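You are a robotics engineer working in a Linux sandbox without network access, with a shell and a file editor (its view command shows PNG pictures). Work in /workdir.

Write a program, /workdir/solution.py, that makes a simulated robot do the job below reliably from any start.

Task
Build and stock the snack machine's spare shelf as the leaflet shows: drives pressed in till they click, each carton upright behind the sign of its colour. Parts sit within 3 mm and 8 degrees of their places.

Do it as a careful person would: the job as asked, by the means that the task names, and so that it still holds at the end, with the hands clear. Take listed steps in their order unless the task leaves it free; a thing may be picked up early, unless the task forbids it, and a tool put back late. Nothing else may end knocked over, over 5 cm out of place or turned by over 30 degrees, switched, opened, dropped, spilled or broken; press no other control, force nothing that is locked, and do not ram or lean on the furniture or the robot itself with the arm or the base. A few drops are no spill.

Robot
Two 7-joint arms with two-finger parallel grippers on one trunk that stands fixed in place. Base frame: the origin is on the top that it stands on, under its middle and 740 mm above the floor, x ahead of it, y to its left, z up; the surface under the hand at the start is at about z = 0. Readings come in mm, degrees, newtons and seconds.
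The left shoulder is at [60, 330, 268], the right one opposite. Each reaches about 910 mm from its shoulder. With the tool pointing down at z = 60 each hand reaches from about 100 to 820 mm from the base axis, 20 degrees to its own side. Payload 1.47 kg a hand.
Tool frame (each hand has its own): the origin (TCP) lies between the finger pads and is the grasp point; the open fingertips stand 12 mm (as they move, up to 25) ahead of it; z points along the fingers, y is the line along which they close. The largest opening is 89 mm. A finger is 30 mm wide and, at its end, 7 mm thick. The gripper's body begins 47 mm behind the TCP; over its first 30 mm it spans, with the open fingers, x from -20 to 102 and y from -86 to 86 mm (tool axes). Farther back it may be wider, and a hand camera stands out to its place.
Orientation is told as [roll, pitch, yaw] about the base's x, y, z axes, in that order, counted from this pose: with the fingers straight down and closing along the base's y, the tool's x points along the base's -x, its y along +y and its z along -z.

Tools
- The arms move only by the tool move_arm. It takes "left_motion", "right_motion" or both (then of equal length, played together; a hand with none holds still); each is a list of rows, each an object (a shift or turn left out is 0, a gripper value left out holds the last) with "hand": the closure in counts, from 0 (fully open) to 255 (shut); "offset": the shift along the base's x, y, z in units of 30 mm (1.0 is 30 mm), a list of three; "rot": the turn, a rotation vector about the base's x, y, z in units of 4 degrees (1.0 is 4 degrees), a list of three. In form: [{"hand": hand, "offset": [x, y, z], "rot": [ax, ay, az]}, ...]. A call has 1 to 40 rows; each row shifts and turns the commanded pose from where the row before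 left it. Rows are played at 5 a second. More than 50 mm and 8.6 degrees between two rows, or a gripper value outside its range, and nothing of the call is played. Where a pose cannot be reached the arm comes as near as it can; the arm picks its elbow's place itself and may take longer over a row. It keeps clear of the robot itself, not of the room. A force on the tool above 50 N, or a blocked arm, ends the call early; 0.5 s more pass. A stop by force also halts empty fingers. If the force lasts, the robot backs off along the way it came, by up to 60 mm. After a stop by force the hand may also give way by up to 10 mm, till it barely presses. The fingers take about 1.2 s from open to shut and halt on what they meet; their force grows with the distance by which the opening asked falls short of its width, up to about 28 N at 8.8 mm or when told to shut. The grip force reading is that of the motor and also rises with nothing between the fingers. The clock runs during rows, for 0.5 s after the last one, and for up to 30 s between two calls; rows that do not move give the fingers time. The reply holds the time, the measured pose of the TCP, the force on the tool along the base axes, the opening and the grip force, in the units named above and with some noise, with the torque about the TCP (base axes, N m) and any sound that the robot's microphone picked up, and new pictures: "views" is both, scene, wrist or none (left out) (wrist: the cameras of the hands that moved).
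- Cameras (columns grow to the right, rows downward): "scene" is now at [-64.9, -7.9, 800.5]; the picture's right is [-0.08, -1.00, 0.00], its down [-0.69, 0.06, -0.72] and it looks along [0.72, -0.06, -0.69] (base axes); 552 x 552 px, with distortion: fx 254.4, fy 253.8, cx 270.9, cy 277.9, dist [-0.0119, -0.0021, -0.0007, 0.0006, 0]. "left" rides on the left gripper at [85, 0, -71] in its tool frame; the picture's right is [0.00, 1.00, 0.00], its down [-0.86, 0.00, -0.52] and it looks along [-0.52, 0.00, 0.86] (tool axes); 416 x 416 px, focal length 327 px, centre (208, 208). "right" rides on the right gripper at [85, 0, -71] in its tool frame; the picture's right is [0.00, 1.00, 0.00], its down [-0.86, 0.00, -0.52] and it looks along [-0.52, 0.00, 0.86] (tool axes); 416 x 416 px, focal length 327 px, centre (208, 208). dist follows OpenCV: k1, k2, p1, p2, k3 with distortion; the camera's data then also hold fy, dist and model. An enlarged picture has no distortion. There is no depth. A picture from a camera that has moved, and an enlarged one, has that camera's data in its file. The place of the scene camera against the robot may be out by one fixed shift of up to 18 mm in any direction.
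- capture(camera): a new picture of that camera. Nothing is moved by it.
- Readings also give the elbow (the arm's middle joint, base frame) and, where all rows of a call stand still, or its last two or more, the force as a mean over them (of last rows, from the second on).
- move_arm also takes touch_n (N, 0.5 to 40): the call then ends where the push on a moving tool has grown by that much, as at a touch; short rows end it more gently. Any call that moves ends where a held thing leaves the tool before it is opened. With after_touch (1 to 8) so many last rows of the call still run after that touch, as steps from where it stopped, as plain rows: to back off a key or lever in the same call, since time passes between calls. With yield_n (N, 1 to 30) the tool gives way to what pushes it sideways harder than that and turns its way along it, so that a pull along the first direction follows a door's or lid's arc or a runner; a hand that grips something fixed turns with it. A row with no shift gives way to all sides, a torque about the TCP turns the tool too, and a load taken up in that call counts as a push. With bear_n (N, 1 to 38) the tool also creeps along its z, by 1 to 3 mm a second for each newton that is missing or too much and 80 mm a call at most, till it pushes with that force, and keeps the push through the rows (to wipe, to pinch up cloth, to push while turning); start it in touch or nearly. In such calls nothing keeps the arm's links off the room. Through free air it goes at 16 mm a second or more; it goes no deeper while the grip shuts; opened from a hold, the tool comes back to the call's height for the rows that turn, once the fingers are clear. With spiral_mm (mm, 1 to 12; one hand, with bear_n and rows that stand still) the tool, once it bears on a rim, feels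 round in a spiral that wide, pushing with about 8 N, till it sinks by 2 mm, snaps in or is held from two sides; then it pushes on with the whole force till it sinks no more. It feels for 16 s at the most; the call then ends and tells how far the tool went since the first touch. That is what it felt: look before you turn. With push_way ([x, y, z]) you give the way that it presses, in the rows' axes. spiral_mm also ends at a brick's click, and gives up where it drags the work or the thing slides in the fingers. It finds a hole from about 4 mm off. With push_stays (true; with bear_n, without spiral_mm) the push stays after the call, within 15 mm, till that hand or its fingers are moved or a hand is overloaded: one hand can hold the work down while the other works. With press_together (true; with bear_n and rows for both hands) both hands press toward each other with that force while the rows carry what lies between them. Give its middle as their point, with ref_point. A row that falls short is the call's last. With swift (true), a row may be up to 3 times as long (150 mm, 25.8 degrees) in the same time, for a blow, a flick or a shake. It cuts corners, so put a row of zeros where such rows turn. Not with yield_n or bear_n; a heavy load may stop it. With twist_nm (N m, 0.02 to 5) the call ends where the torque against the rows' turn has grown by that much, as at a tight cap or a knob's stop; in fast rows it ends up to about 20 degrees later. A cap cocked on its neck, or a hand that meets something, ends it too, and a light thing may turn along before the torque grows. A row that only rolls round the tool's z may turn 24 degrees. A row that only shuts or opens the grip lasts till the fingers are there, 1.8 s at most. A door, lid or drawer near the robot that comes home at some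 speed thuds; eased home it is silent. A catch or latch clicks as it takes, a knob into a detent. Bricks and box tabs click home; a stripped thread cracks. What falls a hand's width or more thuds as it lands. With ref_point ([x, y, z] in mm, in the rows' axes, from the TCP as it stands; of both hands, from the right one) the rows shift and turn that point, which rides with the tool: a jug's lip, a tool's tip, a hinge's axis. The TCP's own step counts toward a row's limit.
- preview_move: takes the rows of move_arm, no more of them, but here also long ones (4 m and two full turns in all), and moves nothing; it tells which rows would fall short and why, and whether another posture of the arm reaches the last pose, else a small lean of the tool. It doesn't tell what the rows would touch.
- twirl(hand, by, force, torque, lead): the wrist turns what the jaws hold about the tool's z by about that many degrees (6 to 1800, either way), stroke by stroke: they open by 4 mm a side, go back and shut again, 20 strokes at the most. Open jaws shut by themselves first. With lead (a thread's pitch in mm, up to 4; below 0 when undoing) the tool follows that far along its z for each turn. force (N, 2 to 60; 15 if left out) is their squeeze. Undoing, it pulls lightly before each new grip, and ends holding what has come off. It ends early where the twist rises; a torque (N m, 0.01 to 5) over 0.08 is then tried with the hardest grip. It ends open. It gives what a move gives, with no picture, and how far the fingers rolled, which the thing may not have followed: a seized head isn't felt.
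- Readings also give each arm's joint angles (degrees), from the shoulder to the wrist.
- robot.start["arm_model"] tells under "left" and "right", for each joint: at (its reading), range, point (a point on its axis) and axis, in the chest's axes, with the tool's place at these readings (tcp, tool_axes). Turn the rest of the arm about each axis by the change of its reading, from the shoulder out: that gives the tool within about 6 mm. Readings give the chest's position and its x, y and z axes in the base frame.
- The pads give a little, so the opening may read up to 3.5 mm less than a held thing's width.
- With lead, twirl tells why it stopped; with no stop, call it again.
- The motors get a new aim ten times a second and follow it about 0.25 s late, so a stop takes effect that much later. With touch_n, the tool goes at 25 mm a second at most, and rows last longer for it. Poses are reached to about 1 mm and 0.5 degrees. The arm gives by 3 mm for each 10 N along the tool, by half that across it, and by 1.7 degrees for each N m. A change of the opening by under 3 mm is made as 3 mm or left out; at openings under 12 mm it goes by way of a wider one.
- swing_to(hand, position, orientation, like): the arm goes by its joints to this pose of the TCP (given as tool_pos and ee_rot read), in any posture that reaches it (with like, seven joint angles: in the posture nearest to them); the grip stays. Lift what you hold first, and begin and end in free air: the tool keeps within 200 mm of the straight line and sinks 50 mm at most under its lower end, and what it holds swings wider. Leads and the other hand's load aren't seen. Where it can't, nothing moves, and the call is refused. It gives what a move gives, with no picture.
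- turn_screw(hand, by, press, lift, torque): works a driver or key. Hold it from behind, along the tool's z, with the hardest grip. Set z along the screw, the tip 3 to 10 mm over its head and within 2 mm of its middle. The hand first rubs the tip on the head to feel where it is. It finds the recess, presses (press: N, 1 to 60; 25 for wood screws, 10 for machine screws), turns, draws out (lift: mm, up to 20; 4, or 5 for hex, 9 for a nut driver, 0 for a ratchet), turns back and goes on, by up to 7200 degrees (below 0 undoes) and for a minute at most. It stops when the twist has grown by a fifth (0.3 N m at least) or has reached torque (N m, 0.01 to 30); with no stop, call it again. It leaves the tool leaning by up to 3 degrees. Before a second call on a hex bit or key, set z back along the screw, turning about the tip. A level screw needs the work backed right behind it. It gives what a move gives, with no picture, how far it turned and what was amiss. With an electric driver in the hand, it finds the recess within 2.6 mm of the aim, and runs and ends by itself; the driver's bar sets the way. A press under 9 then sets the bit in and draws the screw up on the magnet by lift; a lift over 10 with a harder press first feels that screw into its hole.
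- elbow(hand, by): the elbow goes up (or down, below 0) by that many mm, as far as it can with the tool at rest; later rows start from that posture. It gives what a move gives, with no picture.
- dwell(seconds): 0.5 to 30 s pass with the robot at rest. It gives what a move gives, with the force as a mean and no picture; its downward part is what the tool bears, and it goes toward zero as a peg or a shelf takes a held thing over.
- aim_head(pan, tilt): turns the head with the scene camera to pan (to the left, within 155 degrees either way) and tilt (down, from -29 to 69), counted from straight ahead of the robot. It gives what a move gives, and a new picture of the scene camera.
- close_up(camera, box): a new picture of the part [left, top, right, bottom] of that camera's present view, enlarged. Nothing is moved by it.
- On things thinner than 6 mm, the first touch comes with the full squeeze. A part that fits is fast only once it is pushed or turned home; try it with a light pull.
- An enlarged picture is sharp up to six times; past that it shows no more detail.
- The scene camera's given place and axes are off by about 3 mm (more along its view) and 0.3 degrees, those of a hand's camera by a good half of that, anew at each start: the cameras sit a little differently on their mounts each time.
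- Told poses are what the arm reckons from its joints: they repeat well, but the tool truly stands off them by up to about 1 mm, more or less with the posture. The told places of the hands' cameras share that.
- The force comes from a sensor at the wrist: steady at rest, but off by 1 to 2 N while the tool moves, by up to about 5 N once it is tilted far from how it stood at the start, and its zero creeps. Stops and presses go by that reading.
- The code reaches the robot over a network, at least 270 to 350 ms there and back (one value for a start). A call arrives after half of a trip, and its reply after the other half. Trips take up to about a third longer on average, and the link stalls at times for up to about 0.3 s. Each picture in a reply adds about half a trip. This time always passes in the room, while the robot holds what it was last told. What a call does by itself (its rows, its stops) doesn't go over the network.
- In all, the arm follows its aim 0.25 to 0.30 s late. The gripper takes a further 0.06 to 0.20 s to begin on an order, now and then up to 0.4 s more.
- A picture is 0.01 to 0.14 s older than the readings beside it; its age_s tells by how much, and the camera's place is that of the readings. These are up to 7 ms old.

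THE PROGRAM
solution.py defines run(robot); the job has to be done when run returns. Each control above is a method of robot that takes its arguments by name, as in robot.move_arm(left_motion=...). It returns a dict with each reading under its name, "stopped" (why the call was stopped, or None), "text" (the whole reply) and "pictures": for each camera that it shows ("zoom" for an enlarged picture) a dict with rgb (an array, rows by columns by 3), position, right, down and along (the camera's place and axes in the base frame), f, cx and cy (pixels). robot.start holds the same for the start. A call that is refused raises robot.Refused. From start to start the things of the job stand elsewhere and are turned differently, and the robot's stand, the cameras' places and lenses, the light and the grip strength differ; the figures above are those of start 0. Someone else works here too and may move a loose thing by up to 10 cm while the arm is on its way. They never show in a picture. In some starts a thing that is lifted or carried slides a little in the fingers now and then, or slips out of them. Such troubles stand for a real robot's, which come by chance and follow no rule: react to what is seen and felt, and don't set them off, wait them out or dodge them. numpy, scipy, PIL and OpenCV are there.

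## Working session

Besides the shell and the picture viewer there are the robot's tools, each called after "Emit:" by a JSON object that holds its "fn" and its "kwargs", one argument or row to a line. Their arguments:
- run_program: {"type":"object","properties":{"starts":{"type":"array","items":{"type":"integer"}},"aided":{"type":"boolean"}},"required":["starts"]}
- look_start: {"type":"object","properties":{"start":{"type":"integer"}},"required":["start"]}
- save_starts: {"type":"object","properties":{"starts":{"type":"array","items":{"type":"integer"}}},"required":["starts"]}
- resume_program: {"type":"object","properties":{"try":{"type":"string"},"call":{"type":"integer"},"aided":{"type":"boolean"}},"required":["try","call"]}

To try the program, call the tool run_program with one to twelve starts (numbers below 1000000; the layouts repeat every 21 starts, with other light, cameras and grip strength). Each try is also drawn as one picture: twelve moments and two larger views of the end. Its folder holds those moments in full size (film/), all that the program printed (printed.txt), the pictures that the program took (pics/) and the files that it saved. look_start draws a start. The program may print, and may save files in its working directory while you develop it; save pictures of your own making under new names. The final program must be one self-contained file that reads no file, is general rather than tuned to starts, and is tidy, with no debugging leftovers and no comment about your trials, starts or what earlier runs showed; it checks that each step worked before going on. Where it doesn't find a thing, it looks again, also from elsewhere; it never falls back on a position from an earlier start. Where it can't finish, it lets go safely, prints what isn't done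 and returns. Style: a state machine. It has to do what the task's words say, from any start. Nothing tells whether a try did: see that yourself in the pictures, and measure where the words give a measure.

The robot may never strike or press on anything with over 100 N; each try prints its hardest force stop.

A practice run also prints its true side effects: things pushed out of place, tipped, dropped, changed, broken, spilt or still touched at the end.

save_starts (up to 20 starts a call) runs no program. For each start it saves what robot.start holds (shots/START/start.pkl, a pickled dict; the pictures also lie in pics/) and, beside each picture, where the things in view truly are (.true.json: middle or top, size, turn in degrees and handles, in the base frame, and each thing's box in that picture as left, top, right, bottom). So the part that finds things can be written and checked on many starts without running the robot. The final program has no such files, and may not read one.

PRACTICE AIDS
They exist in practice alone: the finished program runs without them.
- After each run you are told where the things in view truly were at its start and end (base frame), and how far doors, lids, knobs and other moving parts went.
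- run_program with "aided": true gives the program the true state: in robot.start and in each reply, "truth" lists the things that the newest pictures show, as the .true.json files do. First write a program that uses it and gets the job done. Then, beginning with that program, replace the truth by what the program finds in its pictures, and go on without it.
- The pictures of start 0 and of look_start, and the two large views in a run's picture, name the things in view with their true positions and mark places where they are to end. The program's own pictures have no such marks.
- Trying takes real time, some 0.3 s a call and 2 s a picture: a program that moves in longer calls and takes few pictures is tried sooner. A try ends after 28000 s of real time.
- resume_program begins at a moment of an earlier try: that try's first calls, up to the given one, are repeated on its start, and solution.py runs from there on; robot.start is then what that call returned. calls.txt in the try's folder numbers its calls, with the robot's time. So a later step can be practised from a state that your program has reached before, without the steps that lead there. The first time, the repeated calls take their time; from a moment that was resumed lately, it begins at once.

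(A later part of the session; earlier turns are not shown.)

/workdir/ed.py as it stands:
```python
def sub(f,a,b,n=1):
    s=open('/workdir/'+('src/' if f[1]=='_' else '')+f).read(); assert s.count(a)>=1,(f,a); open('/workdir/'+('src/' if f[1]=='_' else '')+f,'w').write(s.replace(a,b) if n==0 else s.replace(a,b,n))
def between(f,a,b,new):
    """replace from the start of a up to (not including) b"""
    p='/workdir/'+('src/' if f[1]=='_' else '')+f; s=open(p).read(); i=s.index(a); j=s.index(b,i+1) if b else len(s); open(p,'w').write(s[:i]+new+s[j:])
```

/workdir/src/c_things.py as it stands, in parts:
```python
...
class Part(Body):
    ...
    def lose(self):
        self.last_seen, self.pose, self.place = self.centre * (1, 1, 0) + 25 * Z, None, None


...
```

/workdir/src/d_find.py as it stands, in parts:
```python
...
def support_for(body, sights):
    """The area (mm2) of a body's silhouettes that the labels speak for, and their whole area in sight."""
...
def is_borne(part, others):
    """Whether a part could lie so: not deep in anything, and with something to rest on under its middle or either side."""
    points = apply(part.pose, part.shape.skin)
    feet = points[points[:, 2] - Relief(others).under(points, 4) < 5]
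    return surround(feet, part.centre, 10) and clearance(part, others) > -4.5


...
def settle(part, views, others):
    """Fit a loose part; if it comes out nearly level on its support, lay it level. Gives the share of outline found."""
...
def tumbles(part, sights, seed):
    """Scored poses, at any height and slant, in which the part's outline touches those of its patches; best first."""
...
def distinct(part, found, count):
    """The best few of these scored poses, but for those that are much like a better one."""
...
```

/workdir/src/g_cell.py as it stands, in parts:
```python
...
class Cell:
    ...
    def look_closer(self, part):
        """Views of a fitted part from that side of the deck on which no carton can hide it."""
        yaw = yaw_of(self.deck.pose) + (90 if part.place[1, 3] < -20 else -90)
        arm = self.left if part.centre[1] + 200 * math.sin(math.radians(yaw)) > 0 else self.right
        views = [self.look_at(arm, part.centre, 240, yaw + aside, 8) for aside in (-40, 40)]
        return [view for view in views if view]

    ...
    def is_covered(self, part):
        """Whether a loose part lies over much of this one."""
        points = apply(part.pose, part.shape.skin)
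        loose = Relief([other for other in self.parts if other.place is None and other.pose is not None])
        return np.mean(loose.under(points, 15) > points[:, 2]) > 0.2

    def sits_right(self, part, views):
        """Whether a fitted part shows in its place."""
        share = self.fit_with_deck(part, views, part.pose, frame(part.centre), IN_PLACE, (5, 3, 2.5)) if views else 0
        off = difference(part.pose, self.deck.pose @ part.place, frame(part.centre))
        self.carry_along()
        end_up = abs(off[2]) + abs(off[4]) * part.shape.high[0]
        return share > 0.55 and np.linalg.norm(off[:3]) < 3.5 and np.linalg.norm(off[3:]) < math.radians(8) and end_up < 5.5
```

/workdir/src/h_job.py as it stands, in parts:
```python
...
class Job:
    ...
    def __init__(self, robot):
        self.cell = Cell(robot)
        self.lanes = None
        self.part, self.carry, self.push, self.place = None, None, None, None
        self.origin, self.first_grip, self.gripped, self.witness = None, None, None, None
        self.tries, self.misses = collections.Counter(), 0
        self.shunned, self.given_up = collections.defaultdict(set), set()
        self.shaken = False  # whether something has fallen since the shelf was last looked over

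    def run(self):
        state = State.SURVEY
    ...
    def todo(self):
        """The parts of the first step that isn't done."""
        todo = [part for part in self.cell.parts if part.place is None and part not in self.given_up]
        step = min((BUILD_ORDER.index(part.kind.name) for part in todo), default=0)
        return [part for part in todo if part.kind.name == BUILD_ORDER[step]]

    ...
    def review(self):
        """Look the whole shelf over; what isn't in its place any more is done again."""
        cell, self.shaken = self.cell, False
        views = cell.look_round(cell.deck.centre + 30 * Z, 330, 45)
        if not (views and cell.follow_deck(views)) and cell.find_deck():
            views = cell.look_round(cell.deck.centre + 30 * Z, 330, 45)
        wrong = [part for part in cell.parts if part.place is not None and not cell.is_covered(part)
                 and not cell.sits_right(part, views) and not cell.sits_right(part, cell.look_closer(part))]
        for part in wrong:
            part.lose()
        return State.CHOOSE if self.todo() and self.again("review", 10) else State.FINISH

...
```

View /tmp/s.png

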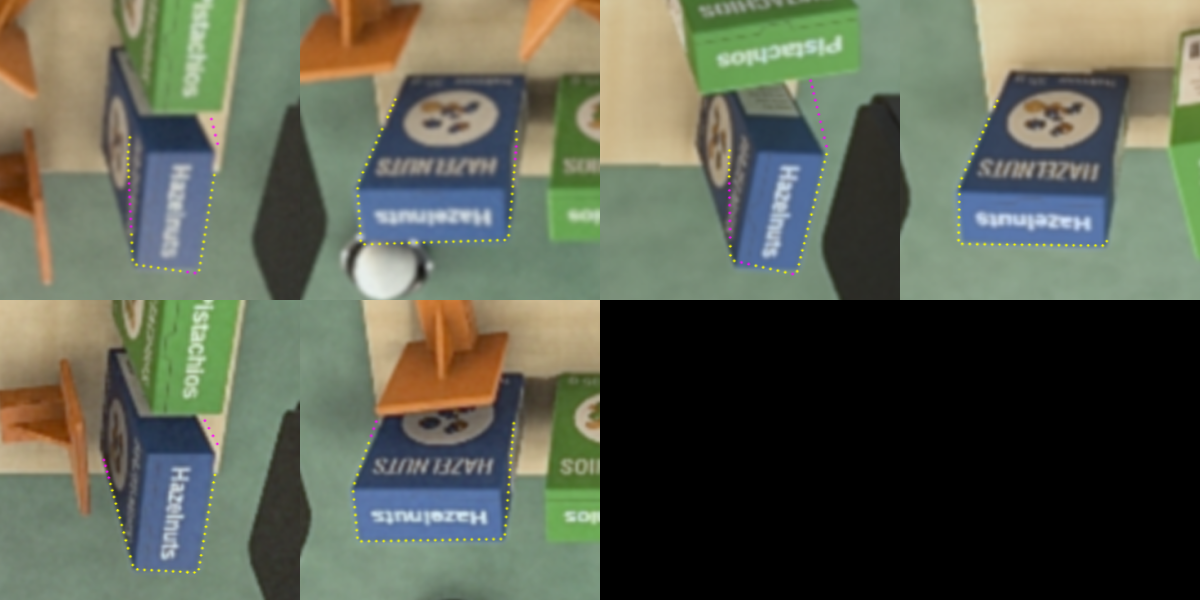

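```bash
cd /workdir; python - <<'E'
from ed import *
between('d_find.py',"    best = (0, 0, None)\n    for tumbled","class Traces","""    best = (0, 0, None)
    for tumbled in (False, True):
        for part.pose in distinct(part, tumbles(part, sights, seed), 5) if tumbled else guesses:
            share = settle(part, views, others)
            score, area = support_for(part, sights)
            worth = score * (0.5 + share) * (0.8 if tumbled else 1)
            if share > 0.58 and score > 0.35 * area and worth > best[0] and is_borne(part, others):
                best = worth, share, part.pose
        if best[1] > 0.9:
            break
    part.pose = best[2]
    return best[0]


""")
E
cat src/e_arm.py; cat src/f_plan.py
```

```text
# ---------------------------------------------------------------- the arms

class Chain:
    """Kinematics of one arm, from the model that the robot tells."""

    def __init__(self, model, chest):
        self.at, self.range = np.array(model["at"]), np.array(model["range"])
        self.points = apply(chest, model["point"])
        self.axes = np.array([unit(chest[:3, :3] @ axis) for axis in np.array(model["axis"])])
        self.tool = chest @ frame(model["tcp"], Rotation.from_matrix(np.array(model["tool_axes"]).T).as_matrix())
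        self.shoulder, self.sense = self.points[0], np.sign(self.axes[0, 2])
        self.span = np.linalg.norm(np.diff(self.points[[1, 3, 5]], axis=0), axis=1).sum()
        wrist = apply(inverse(self.tool), self.points[5])
        self.wrist_back, self.wrist_aside = -wrist[2], np.linalg.norm(wrist[:2])
        self.least = 25.0  # under this angle of the first joint, the shoulder's housing may meet the leaflet

    def keep_off(self, leaflet):
        """Set the bound for the first joint from where the leaflet stands."""
        housing = np.linspace(0, 90, 7)[:, None] * self.sense * Y
        self.least = next((angle + 1.0 for angle in range(60, -90, -1)
                           if gap_to_sheet(leaflet, self.shoulder + housing @ turn(Z, self.sense * angle).T) < 57), -90.0)

    def slack(self, poses):
        """About how much farther the arm could stretch than these tool poses ask."""
        out = poses[..., :3, 3] - self.wrist_back * poses[..., :3, 2] - self.shoulder
        along = np.sum(out * poses[..., :3, 2], -1)
        return self.span - np.hypot(along, np.sqrt(np.maximum(np.sum(out * out, -1) - along ** 2, 0)) - self.wrist_aside)

    def forward(self, angles):
        axes, place = np.eye(3), np.zeros(3)
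        points, lines = np.empty((7, 3)), np.empty((7, 3))
        for joint in range(7):
            points[joint], lines[joint] = axes @ self.points[joint] + place, axes @ self.axes[joint]
            axes = axes @ turn(self.axes[joint], angles[joint] - self.at[joint])
            place = points[joint] - axes @ self.points[joint]
        return frame(place, axes) @ self.tool, points, lines

    def bearing(self, pose):
        """Direction from the shoulder to the wrist, in degrees."""
        wrist = apply(pose, (0, 0, -230)) - self.shoulder
        return math.degrees(math.atan2(wrist[1], wrist[0]))

    def correction(self, angles, pose, joints):
        """The least turn of these joints toward a tool pose, and how far off the tool is."""
        tool, points, lines = self.forward(angles)
        error = np.concatenate([pose[:3, 3] - tool[:3, 3], 200 * cv2.Rodrigues(pose[:3, :3] @ tool[:3, :3].T)[0][:, 0]])
        slopes = np.hstack([np.cross(lines, tool[:3, 3] - points), 200 * lines]).T * joints
        step = np.degrees(slopes.T @ np.linalg.solve(slopes @ slopes.T + 60 * np.eye(6), error))
        return step * min(1.0, 25 / max(np.abs(step).max(), 1e-9)), np.linalg.norm(error)

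    def converge(self, angles, pose, fixed):
        """The joint angles near these for a tool pose, with one joint fixed, or None."""
        for _ in range(25):
            step, error = self.correction(angles, pose, np.arange(7) != fixed)
            if error < 0.5:
                return angles
            angles = angles + step
            angles[3] = max(angles[3], 26)
        return None

    def solve(self, pose):
        """Joint angles for a tool pose, with the elbow as straight up as the leaflet allows, or None."""
        if self.slack(pose) < 0:
            return None
        angles = np.array([self.sense * self.bearing(pose), 20, 0, 95, 0, 75, 0.0])
        angles[6] = -self.sense * wrap(heading(pose) - heading(self.forward(angles)[0]))
        angles = self.converge(angles, pose, 2)
        if angles is not None and angles[0] < self.least + 8:
            angles = self.converge(angles + (self.least + 8 - angles[0]) * np.array([1, 0, -1, 0, 0, 0, 0]), pose, 0)
        if angles is None:
            return None
        angles[6] = wrap(angles[6])
        inside = (angles > self.range[:, 0] + 4) & (angles < self.range[:, 1] - 4)
        return angles if inside[:6].all() and abs(angles[6]) < 168 and angles[3] > 36 else None

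    def track(self, angles, poses):
        """The joint angles that the robot will pick along these poses: it turns its joints as little as it can."""
        for pose in poses:
            for _ in range(3):
                angles = angles + self.correction(angles, pose, 1)[0]
            yield angles

    def links(self, angles):
        """Points along the upper arm, the forearm and the wrist."""
        tool, points, _ = self.forward(angles)
        joints = [points[1], points[3], points[4], apply(tool, (0, 0, -230))]
        return np.vstack([np.linspace(a, b, 9)[1:] for a, b in zip(joints, joints[1:])])

    def flank(self, angles):
        """Points along the inner side of the upper arm, which slants up from the shoulder's housing."""
        _, points, lines = self.forward(angles)
        return np.linspace(points[1] + 90 * self.sense * lines[1], points[1] + 0.65 * (points[2] - points[1]), 12)


def lean_of(pose):
    """The rotation that takes a tool pointing straight down to this one's direction."""
    return aligning(-Z, pose[:3, 2])


def heading(pose):
    """The tool's yaw once its lean is taken out."""
    return yaw_of(lean_of(pose).T @ pose[:3, :3] @ DOWN)


def straight(start, end, step=45.0, spin=None, about=None):
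    """Poses on the straight way from start to end, or on the arc about a point.

    `spin` is the turn about the vertical, if not the short one.
    """
    spin = wrap(heading(end) - heading(start)) if spin is None else spin
    leans = rotvec(lean_of(start)), rotvec(lean_of(end))

    def place(share):
        line = start[:3, 3] * (1 - share) + end[:3, 3] * share
        if about is None:
            return line
        radius = math.dist(start[:2, 3], about[:2]) * (1 - share) + math.dist(end[:2, 3], about[:2]) * share
        return (*about[:2] + radius * unit(line[:2] - about[:2]), line[2])

    def poses(count):
        return [frame(place(s), cv2.Rodrigues(leans[0] * (1 - s) + leans[1] * s)[0] @ tool_axes(heading(start) + spin * s))
                for s in np.linspace(0, 1, count + 1)]

    trial = poses(8)
    turning = 8 * max(angle_of(a[:3, :3].T @ b[:3, :3]) for a, b in zip(trial, trial[1:]))
    return poses(max(1, math.ceil(max(np.linalg.norm(end[:3, 3] - start[:3, 3]) / step, turning / 8.3))))[1:]


def looking_at(point, distance, yaw, pitch):
    """The tool pose whose camera has the point in its middle."""
    axes = tool_axes(yaw, pitch)
    return frame(np.asarray(point, float) - axes @ (CAMERA_PLACE + CAMERA_ALONG * distance), axes)


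def counts_for(width):
    return 255 if width <= 0 else int(round(np.clip((WIDEST - width) / 0.35, 0, 255)))


class Arm:
    """One arm with its gripper and camera."""

    def __init__(self, cell, side):
        self.cell, self.side = cell, side
        start = cell.robot.start
        self.chain = Chain(start["arm_model"][side], frame(start["chest position"], np.array(start["chest axes"]).T))
        self.sign = 1 if side == "left" else -1
        self.aim = self.pose  # the commanded pose, which the arm settles around
        self.rest = frame((420, self.sign * 430, 370), tool_axes(self.sign * 150))
        self.camera, self.bracket = Camera(), inverse(self.pose) @ told_pose(start["pictures"][side])
        self.wide = View(start["pictures"][side], self.camera, self.pose @ self.bracket)
        self.held, self.grip = None, None  # the part in the fingers and its pose in the tool's frame

    def read(self, name):
        return np.array(self.cell.readings[f"{self.side}_{name}"], float)

    @property
    def pose(self):
        roll, pitch, yaw = self.read("ee_rot")
        return frame(self.read("tool_pos"), tool_axes(yaw, pitch, roll))

    @property
    def width(self):
        return float(self.read("gripper_width"))

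    @property
    def fingers(self):
        return Body(finger_shape(int(np.clip(round(self.width), 0, 89))), self.pose)

    @property
    def limbs(self):
        """Generous bodies round the upper arm, the forearm and the wrist."""
        joints = self.chain.forward(self.read("joint angles"))[1][[1, 3, 4]]
        ends = [*joints, apply(self.pose, -230 * Z)]
        return [Body(limb_shape(round(np.linalg.norm(b - a), -1)), frame(a, aligning(Z, unit(b - a))))
                for a, b in zip(ends, ends[1:])]

    @property
    def bulk(self):
        """Points of the hand and of what it holds, in the tool's frame."""
        load = [apply(self.grip, self.held.shape.skin)] if self.held else []
        return np.vstack([self.fingers.shape.vertices, HAND.skin[::8]] + load)

    def is_at(self, pose, within=2.5):
        return np.linalg.norm(self.pose[:3, 3] - pose[:3, 3]) < within and angle_of(inverse(self.pose) @ pose) < within

    def room(self, angles):
        """How far the middles of the links are from the leaflet and from the height of the things on the table."""
        links = self.chain.links(angles)
        return min(links[:16, 2].min() - 90, gap_to_sheet(self.cell.leaflet, links))

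    def is_clear(self, angles, spare=0):
        return self.room(angles) > 60 + spare and gap_to_sheet(self.cell.leaflet, self.chain.flank(angles)) > 58 + spare

    def strain(self, pose):
        """What it costs the arm to hold this pose; infinite if it is out of reach or leaves the links too little room."""
        angles = self.chain.solve(pose)
        if angles is None or not self.is_clear(angles, 4):
            return math.inf
        return max(0, 55 - angles[3]) / 15 + max(0, 20 - abs(angles[5])) / 8 + (max(0, 95 - self.room(angles)) / 20) ** 2

    def safe_rows(self, poses):
        """How many of these poses the arm can follow before it comes too near anything or its elbow swings out."""
        safe = (angles[0] > self.chain.least + 2 and angles[2] < 40 and self.is_clear(angles)
                for angles in self.chain.track(self.read("joint angles"), poses))
        return sum(itertools.takewhile(bool, safe))

    def skeleton(self, pose):
        """Points along the middle of the arm and the hand, for a pose within reach."""
        angles = self.chain.solve(pose)
        hand = apply(pose, [(0, 0, 0), (0, 0, -75), (0, 0, -150), CAMERA_PLACE])
        return hand if angles is None else np.vstack([self.chain.links(angles), hand])

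    def spin_to(self, pose):
        """The turn about the vertical to this pose that keeps the last joint within its range."""
        short = wrap(heading(pose) - heading(self.aim))
        angles = self.chain.solve(pose)
        last = angles[6] if angles is not None else self.sign * (heading(pose) - self.chain.bearing(pose)) % 360 - 180
        wanted = self.sign * (last - self.read("joint angles")[6]) + self.chain.bearing(pose) - self.chain.bearing(self.aim)
        return short + 360 * round((wanted - short) / 360)

    def rows(self, poses):
        return [{"offset": ((b[:3, 3] - a[:3, 3]) / 30).tolist(),
                 "rot": (np.degrees(rotvec(b[:3, :3] @ a[:3, :3].T)) / 4).tolist()}
                for a, b in zip([self.aim] + poses, poses)]

    def arrived(self, aim, trust=0.2):
        """Keep the estimate of the commanded pose in step with the measured one."""
        pose = self.pose
        off = np.concatenate([pose[:3, 3] - aim[:3, 3], rotvec(pose[:3, :3] @ aim[:3, :3].T)])
        self.aim = frame(aim[:3, 3] + trust * off[:3], cv2.Rodrigues(trust * off[3:])[0] @ aim[:3, :3])

    def follow(self, poses, opening=None, **options):
        """Move through the poses, one row each. Ends at a stop or where the arm falls short; gives the last reply."""
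        poses = straight(self.aim, poses[0], 49) + poses[1:]
        for first in range(0, len(poses), 40):
            part = poses[first:first + 40]
            rows = self.rows(part)
            if opening is not None:
                rows[0]["hand"] = counts_for(opening)
            reply = self.cell.call("move_arm", **{f"{self.side}_motion": rows}, **options)
            if reply["stopped"] or not self.is_at(part[-1], 5):
                self.aim = self.pose
                break
            self.arrived(part[-1])
        return reply

    def swing(self, pose):
        """Go by the joints to this pose, with the elbow up, so high that the hand doesn't dip on the way."""
        angles, now = self.chain.solve(pose), self.read("joint angles")
        if angles is None:
            return
        lowest = min(apply(self.chain.forward(now + share * (angles - now))[0], self.bulk)[:, 2].min()
                     for share in np.linspace(0, 1, 9))
        rise = Z * max(0.0, CRUISE - 8 - lowest)
        if rise.any():
            self.move(shifted(self.aim, rise))
        orientation = Rotation.from_matrix(pose[:3, :3] @ DOWN).as_euler("xyz", degrees=True)
        self.cell.call("swing_to", hand=self.side, position=(pose[:3, 3] + rise).tolist(),
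                       orientation=orientation.tolist(), like=angles.tolist())
        self.arrived(shifted(pose, rise))

    def square_up(self):
        """Left to itself the elbow wanders aside: bring it back up while the hand is empty and aloft."""
        angles, now = self.chain.solve(self.aim), self.read("joint angles")
        aloft = apply(self.aim, self.bulk)[:, 2].min() > CRUISE - 8
        if aloft and not self.held and angles is not None and abs(angles[2] - now[2]) > 25 and abs(angles[6] - now[6]) < 90:
            self.swing(self.aim)

    def move(self, pose, step=45.0, **options):
        return self.follow(straight(self.aim, pose, step), **options)

    def set_opening(self, width):
        return self.cell.call("move_arm", **{f"{self.side}_motion": [{"hand": counts_for(width)}]})

    def look(self):
        picture = self.follow([self.aim], views="wrist")["pictures"][self.side]
        return View(picture, self.camera, self.pose @ self.bracket, [self.fingers], self.cell.trays)


# ---------------------------------------------------------------- planning

CRUISE = 120.0  # empty hands pass this high over the table
HEADROOM = 22.0  # loads pass this high over what is under them
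STAND_OFF = 90.0  # a hand comes to and leaves a hand-over along its fingers, by this much


class Relief:
    """The heights of bodies over the table, on a grid of 1 mm."""

    CORNER, SIZE = np.array([0, -850]), np.array([950, 1700])

    def __init__(self, bodies):
        self.heights, self.widened = np.zeros(self.SIZE, np.float32), {}
        for body in bodies:
            for corners, planes in zip(body.shape.corners, body.shape.planes):
                self.add(apply(body.pose, corners), planes @ inverse(body.pose))

    def add(self, corners, planes):
        low = np.clip(np.floor(corners[:, :2].min(0) - self.CORNER), 0, self.SIZE - 1).astype(int)
        high = np.clip(np.ceil(corners[:, :2].max(0) - self.CORNER), 0, self.SIZE - 1).astype(int) + 1
< truncated lines 302-396 >
...een = inverse(taker.tool) @ giver.tool
    points = apply(between, gripper_points(giver.width, giver.opening(6)))
    return 55 < angle_between(between[:3, 2], Z) < 140 and all(
        shape.gap(points + away, 15) > least for away in (0, 20 * Z, 45 * Z, -20 * between[:3, 2], -45 * between[:3, 2])
        for shape, least in ((finger_shape(taker.opening(8)), 6), (finger_shape(taker.width), 6), (HAND, 12)))


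def tilt_of(tool):
    return angle_between(tool[:3, 2], -Z)


def way_out(tool):
    """The direction in which open fingers leave a part: as nearly upward as lies between them."""
    return unit(Z - tool[:3, 1] * tool[2, 1])


class Transfer:
    """One carry: an arm takes the part with a hold and puts it down at a pose, which may be its place."""

    def __init__(self, arm, hold, take_opening, leave_opening, target, cost):
        self.arm, self.hold, self.target, self.cost = arm, hold, target, cost
        self.take_opening, self.leave_opening = take_opening, leave_opening
        self.final = False
        self.relay = None  # the other arm's carry, if the target is where that one takes the part over


# Shut fingers come down by a lying plate's edge at `start` and push it along with their narrow side.
Nudge = collections.namedtuple("Nudge", "arm start shift")


class Planner:
    """Plans how to bring one part to its place past the other bodies, setting it down on the way if need be."""

    GOOD_ENOUGH, EXTRA_CARRY, STEEPEST, PATIENCE = 5.0, 2.0, 72, 1500

    def __init__(self, part, arms, others, goals, spots, shunned):
        self.part, self.arms, self.goals = part, arms, goals
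        self.relief = Relief(others)
        self.holds = [hold for hold in holds_for(part.kind) if hold not in shunned]
        self.tools = np.array([hold.tool for hold in self.holds])
        self.costs = np.array([hold.cost for hold in self.holds])
        self.feelers = np.array([hold.feelers for hold in self.holds])
        self.spots = spots
        self.known = {}

    def rough(self, pose, comfort):
        """For each arm and hold, the cost of its tilt with the part at this pose; infinite if plainly impossible."""
        tools = pose @ self.tools
        tilts = np.degrees(np.arccos(np.clip(-tools[:, 2, 2], -1, 1)))
        raised = tools + frame(Z * CRUISE) - np.eye(4)
        fits = np.array([arm.chain.slack(raised) > 10 for arm in self.arms])
        fits &= (tilts < self.STEEPEST) & (np.abs(tools[:, 2, 1]) < 0.6)
        rest = np.flatnonzero(fits.any(0))
        points = apply(pose, self.feelers[rest].reshape(-1, 3))
        blocked = (points[:, 2] - self.relief.under(points, 1) < 1.5).reshape(len(rest), self.feelers.shape[1]).any(1)
        fits[:, rest[blocked]] = False
        return np.where(fits, (tilts / comfort) ** 2, np.inf)

    def clears_part(self, pose, tool, hold, opening):
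        """Whether the gripper gets to and from the hold without brushing the part itself."""
        shape, out = self.part.shape, way_out(tool) @ pose[:3, :3]
        fingers, shut = (apply(hold.tool, finger_shape(width).skin) for width in (opening, hold.width + 2))
        return (shape.gap(shut, 3) > 0.3 and shape.gap(apply(hold.tool, HAND.skin), 3) > 1
                and HAND.gap(apply(inverse(hold.tool), shape.skin), 3) > 1
                and all(shape.gap(fingers + out * rise, 3) > 1.5 for rise in (0, 6, 12, 20, 30, 45)))

    def room_for(self, pose, hold, gaps):
        """The cost and the opening for the gripper to be at the part at this pose."""
        key = (pose.tobytes(), hold, gaps)
            tool, options = pose @ hold.tool, []
            for gap, price in gaps:
                points = apply(tool, gripper_points(hold.width, hold.opening(gap)))
                if abs(tool[2, 1]) > 0.05:
                    points = np.vstack([points, points + 30 * way_out(tool)])
                options.append((price + self.relief.tightness(points) * (0.7 + gap / 20), hold.opening(gap)))
            self.known[key] = next((option for option in sorted(options) if option[0] < math.inf
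                                    and self.clears_part(pose, tool, hold, option[1])), (math.inf, None))

    def reach_cost(self, arm, pose, hold):
        key = (pose.tobytes(), hold, arm)
            tool = pose @ hold.tool
            self.known[key] = arm.strain(tool)
            if self.known[key] < math.inf:
                self.known[key] = max(self.known[key], arm.strain(shifted(tool, Z * CRUISE)))

    def taking(self, start, hold):
        gaps = ((14, 0), (8, 0.2), (4, 0.6)) if self.part.kind.thin and not hold.skims else ((8, 0), (4, 0.6))
        return self.room_for(start, hold, gaps)

    def leaving(self, target, hold):
        return self.room_for(target, hold, ((6, 0), (3.5, 0.2)))

    def transfer(self, start, targets, comfort, limit):
        """The cheapest carry from a pose to one of the targets, if there is one below the limit."""
        best, taking = None, self.costs + self.rough(start, 35)
        if taking.min() >= limit or not targets:
            return None
        bounds = np.array([taking + self.rough(target, comfort) for target in targets])
        order = np.argsort(bounds, axis=None)[:self.PATIENCE]
        for which, side, index in zip(*np.unravel_index(order, bounds.shape)):
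            arm, hold, target, cost = self.arms[side], self.holds[index], targets[which], bounds[which, side, index]
            if cost >= limit:
                break
            cost += self.taking(start, hold)[0] + (0.0 if arm.sign * (start[1, 3] - target[1, 3]) > 0 else 0.5)
            cost += self.leaving(target, hold)[0] if cost < limit else 0
            for pose in (start, target):
                cost += self.reach_cost(arm, pose, hold) if cost < limit else 0
            if cost < limit:
                best = Transfer(arm, hold, self.taking(start, hold)[1], self.leaving(target, hold)[1], target, cost)
                limit = cost - 0.1
        return best

    def ends(self, arm, poses, comfort, room, count):
        """The cheapest holds of one arm on the part at any of these poses, as (cost, hold, pose)."""
        bounds = np.array([self.costs + self.rough(pose, comfort)[self.arms.index(arm)] for pose in poses])
        found = []
        for which, index in zip(*np.unravel_index(np.argsort(bounds, axis=None)[:self.PATIENCE], bounds.shape)):
            hold, pose, cost = self.holds[index], poses[which], bounds[which, index]
            if cost == math.inf or len(found) == count:
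                break
            cost += room(pose, hold)[0]
            cost += self.reach_cost(arm, pose, hold) if cost < math.inf else 0
            found += [(cost, hold, pose)] if cost < math.inf else []
        return found

    def meeting(self, holds):
        """The cost and the part's pose for the left and the right hand to have these two holds on it at once."""
        left, right = (hold.tool[:3, 2] for hold in holds)
        down, across = unit(left + right), unit(right - left)
        axes = np.array([np.cross(across, -down), across, -down])
        options = []
        for y, yaw in itertools.product((0, -90, 90), (0, -30, 30)):
            pose = frame((510, y, 0), turn(Z, yaw) @ axes)
            points = np.vstack([apply(pose @ hold.tool, gripper_corners(hold.width)) for hold in holds]
                               + [apply(pose, self.part.shape.vertices)])
            pose = shifted(pose, Z * (CRUISE - points[:, 2].min()))
            options.append((sum(arm.strain(shifted(pose @ hold.tool, -back * pose[:3, :3] @ hold.tool[:3, 2]))
                                for arm, hold in zip(self.arms, holds) for back in (0, STAND_OFF)), pose))
            if options[-1][0] < 0.5:
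                break
        return min(options, key=lambda option: option[0])

    def relay(self, start, limit):
        """The cheapest way for one arm to take the part and hand it to the other, which puts it in its place."""
        pairs = []
        for giver, taker in (self.arms, self.arms[::-1]):
            takes = self.ends(giver, [start], 35, self.taking, 24)
            leaves = self.ends(taker, self.goals, 15, self.leaving, 60) if takes and self.goals else []
            pairs += [(a[0] + b[0] + self.EXTRA_CARRY, giver, a[1], taker, b[1], b[2]) for a in takes for b in leaves]
        best = None
        for cost, giver, first, taker, second, goal in sorted(pairs, key=lambda pair: pair[0]):
            if cost < limit and go_together(first, second):
                strain, pose = self.meeting((first, second)[::giver.sign])
                if cost + strain < limit:
                    limit = cost + strain - 0.1
                    best = Transfer(giver, first, self.taking(start, first)[1], first.opening(6), pose, cost + strain)
                    best.relay = Transfer(taker, second, second.opening(8), self.leaving(goal, second)[1], goal, 0)
                    best.relay.final = True
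        return best

    def stages(self, axes):
        """Poses with these axes, turned every way, on the free spots."""
        for x, y in self.spots:
            level = float(self.relief.under(np.array([[x, y]]), 1)[0])
            poses = [resting(self.part.shape, spin @ axes, x, y, level) for spin in spins(0, 360, 30)]
            feet = np.vstack([apply(pose, self.part.shape.vertices) for pose in poses])
            if level <= TRAY_TOP and np.ptp([*self.relief.under(feet, 12), *self.relief.under(feet, 1), level]) < 1:
                yield poses

    def plan(self, start, carries=3):
        """The first carry of the cheapest way found; its cost is that of the whole way."""
        best = self.transfer(start, self.goals, 15, 12)
        if best:
            best.final = True
        if self.part.kind.thin and not (best and best.cost < self.GOOD_ENOUGH):
            best = self.relay(start, best.cost if best else 20) or best
        if carries == 1 or best and best.cost < (12 if self.part.kind.thin else self.GOOD_ENOUGH):
            return best
        rests = sorted(self.part.kind.rests + [ON_BACK, ON_SIDES[1]], key=lambda rest: -rest[2] @ start[2, :3])
        options = [(UPRIGHT, 1)] + [(rests[0], carries - 1)] * (rests[0] is not UPRIGHT and carries > 2)
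        options += [(rest, 2) for rest in self.part.kind.rests[1:3] if carries > 2 and rest is not rests[0]]
        if self.part.kind.thin:
            options = [(max((ON_FRONT, ON_BACK), key=lambda rest: rest[2] @ start[2, :3]), 1)]
        for axes, further in options:
            found = 0
            for poses in itertools.islice(self.stages(axes), 40):
                first = self.transfer(start, poses, 35, (best.cost if best else 30) - self.EXTRA_CARRY - 0.5)
                rest = first and self.plan(first.target, further)
                if rest and (not best or first.cost + rest.cost + self.EXTRA_CARRY < best.cost):
                    best, first.cost = first, first.cost + rest.cost + self.EXTRA_CARRY
                found += bool(rest)
                if found == (5 if further == 1 else 2):
                    break
            if best and best.cost < 11:
                break
        return best

    def bedding(self, pose):
        """The points of a plate but for its rim, which may well lie against something."""
        shape = self.part.shape
        return apply(pose, np.clip(shape.skin, shape.low + (3, 0, 3), shape.high - (3, 0, 3)))

    def slides(self, start):
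        """Pushes by which a lying plate runs into nothing, as (where the fingertips start, their shift, the plate's poses).

        Pushed in the middle of an edge it slides; pushed near the end of a long edge it swings about its other end.
        """
        shape, least = self.part.shape, min(self.relief.room(self.bedding(start), 1), 0) - 2
        spots = [(X, 0), (-X, 0), *itertools.product((Z, -Z), (0, 0.7, -0.7))]
        for (edge, share), slant in itertools.product(spots, (0, -8, 8, -20, 20, -40, 40)):
            point, pivot = apply(start, shape.centre + (shape.high - shape.centre) * [edge + share * X, -share * X])
            way, poses = turn(Z, slant) @ unit(start[:3, :3] @ -edge * (1, 1, 0)), []
            for distance in range(5, 46 if share or abs(slant) > 20 else 151, 5):
                swing = aligning(unit((point - pivot) * (1, 1, 0)), unit((point + way * distance - pivot) * (1, 1, 0)))
                poses.append((frame(pivot - swing @ pivot, swing) if share else frame(way * distance)) @ start)
                points = self.bedding(poses[-1])[shape.skin[:, 0] * share >= 0]
                if self.relief.room(points, 1) < least or not 330 < points[:, 0].mean() < 650:
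                    break
                if distance % 15 == 0:
                    yield point - way * (20 + abs(slant) / 8) - Z * shape.high[1], way * (distance + 5), (poses[-1], poses[-3])

    def ease_at(self, pose):
        """The cost of taking a plate that has come to lie level at about this pose."""
        shape, level = self.part.shape, aligning(pose[:3, 1] * np.sign(pose[2, 1]), Z) @ pose[:3, :3]
        pose = resting(shape, level, *apply(pose, shape.centre)[:2], 0)
        pose = shifted(pose, -Z * self.relief.room(self.bedding(pose), 1))
        return min((end[0] for arm in self.arms for end in self.ends(arm, [pose], 35, self.taking, 2)), default=math.inf)

    def pushes(self, tips, shift):
        """The nudges by which the fingertips can go from here by this shift, each with its cost."""
        for arm, side in itertools.product(self.arms[::1 if tips[1] > 0 else -1], (1, -1)):
            first = frame(tips + Z * tip_length(0), np.column_stack([side * unit(shift), np.cross(side * unit(shift), Z), -Z]))
            points = np.vstack([apply(shifted(first, shift * share), gripper_points(0, 0)) for share in np.linspace(0, 1, 8)])
            cost = 2 * self.relief.tightness(points[points[:, 2] > tips[2] + 20])
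            if (cost < math.inf and self.relief.room(points, 1) > -1.5
                    and all(arm.strain(shifted(first, by)) < 3 for by in (0 * Z, shift, CRUISE * Z))):
                yield cost, Nudge(arm, first, shift)

    def nudge(self, start):
        """How best to push a plate out from where the fingers find no room at its edges, or None."""
        options = []
        for tips, shift, (after, short) in self.slides(start) if self.part.kind.thin and abs(start[2, 1]) > 0.85 else ():
            for price, push in itertools.islice(self.pushes(tips, shift), 1):
                cost, length = self.ease_at(after), np.linalg.norm(shift)
                cost += min(2, self.ease_at(short) - cost) + angle_of(inverse(start) @ after) / 30 if cost < math.inf else 0
                options.append((price + min(cost + length / 70, 20 - length / 70), push))
        return min(options, key=lambda option: option[0])[1] if options else None
```

```bash
cd /workdir; python - <<'E'
from ed import *
sub('h_job.py','''        wrong = [part for part in cell.parts if part.place is not None and not cell.is_covered(part)
                 and not cell.sits_right(part, views) and not cell.sits_right(part, cell.look_closer(part))]
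        for part in wrong:
            part.lose()
''','''        wrong = [part for part in cell.parts if part.place is not None and not part.latched and not cell.is_covered(part)
                 and not cell.sits_right(part, views) and not cell.sits_right(part, cell.look_closer(part))]
        for part in wrong:
            part.lose()
        if self.given_up and not self.todo() and not self.second_round:
            self.second_round, self.tries, self.given_up = True, collections.Counter(), set()
            self.shunned.clear()
''')
sub('h_job.py','''        self.shaken = False  # whether something has fallen since the shelf was last looked over
''','''        self.shaken = False  # whether something has fallen since the shelf was last looked over
        self.second_round = False  # whether the parts that were given up are having their last chance
''')
E
cat lg.sh; cat ev.py; python ev.py 023 900
```

```text
#!/bin/bash
# run, from time, to time, [grep -v], [width]
awk -v a=$2 -v b=$3 '{t=substr($1,2)+0; if(t>=a&&t<=b)print}' runs/$1/log.txt | grep -vE "${4:-zzzz}" | sed -E 's/ +/ /g; s/\[ /[/g; s/ cpu [0-9]$//' | cut -c1-${5:-190}
import sys,re,glob
for f in sorted(glob.glob(f'runs/{sys.argv[1]}*/log.txt'),key=lambda f:int(re.search(r'start(\d+)',f)[1])):
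    out=[]; cur=''
    for l in open(f):
        m=re.match(r'\[(\d+) #(\d+)\] +(.*)',l)
        if not m: continue
        t,s=m[1],m[3]; e=None
        if m2:=re.match(r'CHOOSE > APPROACH (.*?) \[.*to (\w+)',s):
            cur=m2[1].replace(' ','')[-7:]; 
            e='\x00'+cur+('' if m2[2]=='place' else '/'+m2[2])
        elif 'INJECTED' in s: e='inj'
        elif 'held thing left' in s and s.startswith('!'): e='SLIP'+t
        elif 'PRESSED' in s: e='ARMPRESS'+t
        elif s.startswith('!') and 'snap' not in s and 'thud' not in s: e='STOP'+t
        elif 'pop' in s and s.startswith('!'): e='POP'+t
        elif s.startswith('APPROACH > CHOOSE'): e='noconf'+t
        elif s.startswith('GRASP > CHOOSE'): e='nograsp'+t
        elif s.startswith('GRASP > LOST'): e='liftlost'+t
        elif s.startswith('INSERT > ALIGN'): e='miss'
        elif re.match(r'(INSERT|ALIGN|HAND_OVER) > LOST',s): e=s.split()[0].lower()+'lost'+t
        elif '> PUT_BACK' in s: e='back'+t
        elif s.startswith('sits_right') and 'False' in s: e='sits?'+t
        elif s.startswith('SEARCH >'): e='S'
        elif s.startswith('CHOOSE > CHOOSE'): e='noplan'
        elif s.startswith('SHORT') and 'stopped' not in s: e='short'+t
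        elif 'is in its place' in s and 'not done' not in s: e='ok'
        elif s.startswith('SURVEY > SURVEY') or s.startswith('READ_LEAFLET > READ'): e='RESURVEY'
        elif 'PRESS_HOME >' in s: e='presshome'
        elif s.startswith('NUDGE >'): e='NUDGE'+t
        elif 'broke off' in s: e='BROKE'+t
        elif 'MOVED' in s: e='TRAYMOVED'+t
        elif s.startswith('NEAR'): e='NEAR'+t
        elif 'CRASH' in s or 'LIMIT' in s: e='CRASH'
        if e: out.append(e)
    txt=' '.join(out); txt=re.sub(r'\x00\w+ ok ?(?=\x00|$)','.',txt); txt=re.sub(r'(\w+ )\1+',lambda m:m[1].strip()+'*%d '%(len(m[0])//len(m[1])),txt).replace('\x00','| ')
    print(f.split('/')[1][4:],txt[:int(sys.argv[2]) if len(sys.argv)>2 else 420])
start63 ..| drive/stage | drive/stage .| pusher inj alignlost350 TRAYMOVED367 S ...| divider inj S | divider/relay ok .| divider inj S | divider noconf894 | divider noconf898 | divider noconf901 | divider noconf914 S | divider noconf1005 | divider noconf1008 | divider noconf1020 | divider noconf1033 | divider noconf1043 | divider noconf1046 | divider noconf1054 | divider nograsp1074 S | divider noconf1158 S | divider noconf1242 | divider noconf1246 | divider noconf1256 | divider noconf1265 | divider noconf1268 | divider noconf1272 | divider noconf1276 | divider noconf1280 S | divider noconf1368 S | divider noconf1460 | divider noconf1460 .| redsign inj S | redsign/relay NEAR1581 ok | eensign inj S | eensign/relay ok | luesign inj S sits?1827 sits?1842 | luesign/relay ok .| ncarton inj S | ncarton/stage | ncarton miss*5 back2147 S | ncarton miss*5 back2263 S | ncarton miss*3 ok .
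start64 | drive inj alignlost122 S presshome .| drive/stage ARMPRESS241 ARMPRESS246 STOP246 miss STOP252 miss ARMPRESS262 STOP262 miss .| pusher NEAR337 NEAR344 NEAR350 ok | pusher SLIP391 S ..| divider SLIP530 S | divider/relay ok | divider inj S | divider/relay ok .....| eensign inj S | eensign miss ok | dcarton inj S | dcarton/stage nograsp1325 S | dcarton/stage nograsp1455 S | dcarton/stage noconf1585 S | dcarton/stage noconf1713 S | dcarton/stage noconf1751 | dcarton/stage nograsp1770 S | dcarton/stage noconf1899 S | dcarton/stage noconf2038 S | dcarton/stage noconf2173 S | dcarton/stage noconf2309 S | dcarton/stage noconf2444 S | dcarton/stage noconf2584 S CRASH
start65 ....| pusher miss*2 ok | pusher/stage | pusher/stage .....| guard inj insertlost775 S .| eensign inj S NUDGE949 S | eensign/relay ok | redsign inj S NUDGE1156 S | luesign inj S NUDGE1265 S noplan S | luesign/relay ok NUDGE1427 S noplan S NUDGE1486 S NUDGE1526 S | redsign/stage noconf1566 NUDGE1583 S noplan .| dcarton inj S | dcarton/stage | dcarton/stage ..
start66 ..| drive miss*5 ok .| pusher SLIP345 S ..| divider inj S | divider/relay short543 STOP545 short545 short549 hand_overlost549 back549 short554 S | divider/relay ok | divider short690 ok .| divider inj S | divider/relay SLIP860 short864 nograsp864 S | divider/stage | divider/relay SLIP972 short976 nograsp976 short979 S | divider/relay SLIP1017 short1020 nograsp1020 short1024 short1026 short1031 short1032 S | divider/relay nograsp1068 S | divider/relay SLIP1110 short1113 nograsp1113 short1119 S | divider/relay nograsp1162 S | divider/relay noconf1183 ..| luesign inj S | luesign SLIP1361 S | luesign/relay noconf1391 | luesign/relay ok .| ncarton miss ok | dcarton SLIP1591 S ..
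start67 | drive inj S | drive nograsp158 S .| drive/stage .| drive/stage inj S | drive/stage ....| divider inj S | divider/relay ok | divider short765 ok ..| guard inj S | guard noconf969 .| luesign inj S | luesign/relay ok | redsign noconf1150 TRAYMOVED1165 S .| eensign inj S | eensign/stage | eensign/relay noconf1327 S | eensign/relay ok ..| dcarton ok sits?1571
start71 .| drive/stage .| drive/stage SLIP247 back247 S | drive/stage ...| pusher inj S ...| divider inj S | divider/relay nograsp730 S | divider/relay nograsp781 S | divider/relay ok .| guard inj S .| luesign inj S | luesign/relay miss ok | redsign inj S | redsign/relay NEAR1288 NEAR1290 ok ...| ecarton ok sits?1548 sits?1566 sits?1576 sits?1586
start72 .| drive/stage | drive inj alignlost220 S presshome | drive/stage | drive/stage .| pusher inj S ....| divider inj S | divider/relay ok ..| guard inj TRAYMOVED982 S .....| ecarton noconf1312 | ecarton inj S sits?1492 sits?1500 sits?1500 S noplan short1707 S | drive/stage noconf1854 short1867 S noplan short2028 S noplan | ncarton ok noplan S sits?2390 sits?2407
start78 ..| drive/stage ARMPRESS225 STOP225 STOP226 back226 STOP234 STOP235 S | drive/stage .| pusher noconf381 | pusher noconf390 .| pusher noconf437 | pusher inj S .| pusher noconf523 .....| guard inj S | guard/relay ok ....| ecarton inj TRAYMOVED1204 S | ecarton/stage noconf1238 S | ecarton/stage noconf1310 S*2 | ecarton/stage noconf1528 S | ecarton/stage noconf1628 S | ncarton ok sits?1824 sits?1833 S noplan S noplan S noplan sits?2166
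```

```bash
cd /workdir; grep -n "CHOOSE > APPROACH drive" runs/023_start66/log.txt | cut -c1-200; ./lg.sh 023_start66 170 262 'follow_deck' 200 | head -70
```

```text
17:[93 #40] CHOOSE > APPROACH drive [590.7 235.1  27.5] left to place [ 413.3 -128.6    6.6] cost 1.5 w30 open 46/42 tilt 0/0 tcp [ 0.   0.  37.4] cpu 2
37:[144 #61] CHOOSE > APPROACH drive [590.7 149.9  27.5] right to place [ 581.4 -100.7    6.6] cost 2.1 w44 open 60/56 tilt 10/10 tcp [ 0.   3.7 38.2] cpu 2
57:[200 #85] CHOOSE > APPROACH drive [590.6 320.4  27.5] left to place [ 497.4 -115.7    6.6] cost 2.5 w44 open 60/56 tilt 10/10 tcp [ 0.  -3.7 38.2] cpu 1
[171 #71] GRASP > CARRY_OVER width 44.1 F [-0.4 -0.1 -0.9] grip 26.4
[179 #72] CARRY_OVER > ALIGN width 44.1 F [0.2 -0.1 -0.9] grip 26.9
[180 #74] sight_load r18 0.74 n2 grip [1.4 -0.4 -2.3 0.1 0. -0.1] deck [486.8 -52.8] -170.62 | err [-0.1 1.5 -24.1] tilt 0 yaw -170.0
[186 #78] sight_load r20 0.70 n2 grip [1.2 -0.3 -2.4 0.1 -0.3 0.1] deck [487. -52.5] -170.69 | err [-0.6 1.4 -22.5] tilt 1 yaw -170.0
[186 #78] ALIGN > INSERT
[192 #80] touch right at [582. -103.8 43.5] short [0.6 0.5 15. ] F [-0.5 -0.3 0.2] T [0.02, -0.06, -0.01]
[192 #80] INSERT > PRESS off seat [0.6 0.5 1. ] F [-0.5 -0.3 0.2]
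[195 #81] ! move_arm stopped in row 10 (right hand): the force on the tool changed by as much as was asked; the commanded pose now lies on th | snap
[195 #81] touch right at [581.5 -104.2 42. ] short [-0.5 -0.4 34.5] F [0.5 0.1 -2.1] T [0.08, -0.06, -0.04]
[195 #81] PRESS > RELEASE off seat [0.1 0.1 -0.5] F [0.5 0.1 -2.1]
[199 #83] RELEASE > CHECK
[200 #85] sits_right r22 drive True 0.96 off [-0.1 -0. -0.3 0.6 -0. 0.1] | err [-0.2 0.9 -0.9] tilt 0 yaw -171.0
[200 #85] = drive is in its place
[200 #85] CHECK > CHOOSE
[200 #85] CHOOSE > APPROACH drive [590.6 320.4 27.5] left to place [497.4 -115.7 6.6] cost 2.5 w44 open 60/56 tilt 10/10 tcp [0. -3.7 38.2]
[212 #90] confirm r23 drive True 0.95 [589.9 320. 27.5] moved [-0.7 -0.4 -0.4 0. 0. 0.6] | none near
[212 #90] APPROACH > GRASP
[223 #94] GRASP > CARRY_OVER width 44.1 F [-0.4 -0.1 -0.5] grip 26.7
[227 #95] CARRY_OVER > ALIGN width 44.1 F [-0.1 -0.1 -0.7] grip 27.1
[228 #97] sight_load r25 0.97 n2 grip [-0.5 -0. -0.5 -0.1 0.4 0. ] deck [486.5 -52.2] -170.67 | none near
[234 #101] sight_load r27 0.80 n2 grip [-0.2 -0. -0.9 -0.1 0.7 0. ] deck [486.8 -52.1] -170.63 | none near
[234 #101] ALIGN > INSERT
[239 #103] touch left at [497.1 -111.6 50.7] short [0.4 0.1 20.9] F [-0.9 0.8 0.6] T [0.04, -0.05, 0.02]
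[240 #104] INSERT > ALIGN off seat [0.3 0.2 16.4] F [-0.4 -0.2 -0.6]
[241 #106] sight_load r29 0.81 n2 grip [-0.3 -0.1 -0.7 -0.1 0.7 0. ] deck [486.8 -52.3] -170.63 | none near
[241 #106] ALIGN > INSERT
[246 #108] touch left at [496.9 -111.5 53.3] short [0.3 0.3 23.3] F [-0.6 0.8 -1.1] T [0.13, -0.09, 0.0]
[248 #109] INSERT > ALIGN off seat [-1.1 -0.6 19. ] F [-0.5 0. -0.6]
[249 #111] sight_load r31 0.82 n2 grip [0.1 0. 2.4 -0. 0.6 -0.1] deck [486.6 -52.2] -170.69 | none near
[249 #111] ALIGN > INSERT
[254 #113] touch left at [495.9 -111.9 53.4] short [1. -0.1 20.2] F [-0.3 -0.2 -0.6] T [0.07, -0.12, 0.01]
[255 #114] INSERT > ALIGN off seat [-1.4 -0.3 16.8] F [-0.5 -0.2 -0.7]
[256 #116] sight_load r33 0.87 n2 grip [0.1 0. 2.5 -0.1 0.6 -0.1] deck [487. -52.1] -170.61 | none near
[256 #116] ALIGN > INSERT
[262 #118] touch left at [497.1 -111.9 54.1] short [-1.1 -0.7 20.8] F [-1. -0.3 0.5] T [0.11, -0.05, 0.02]
```

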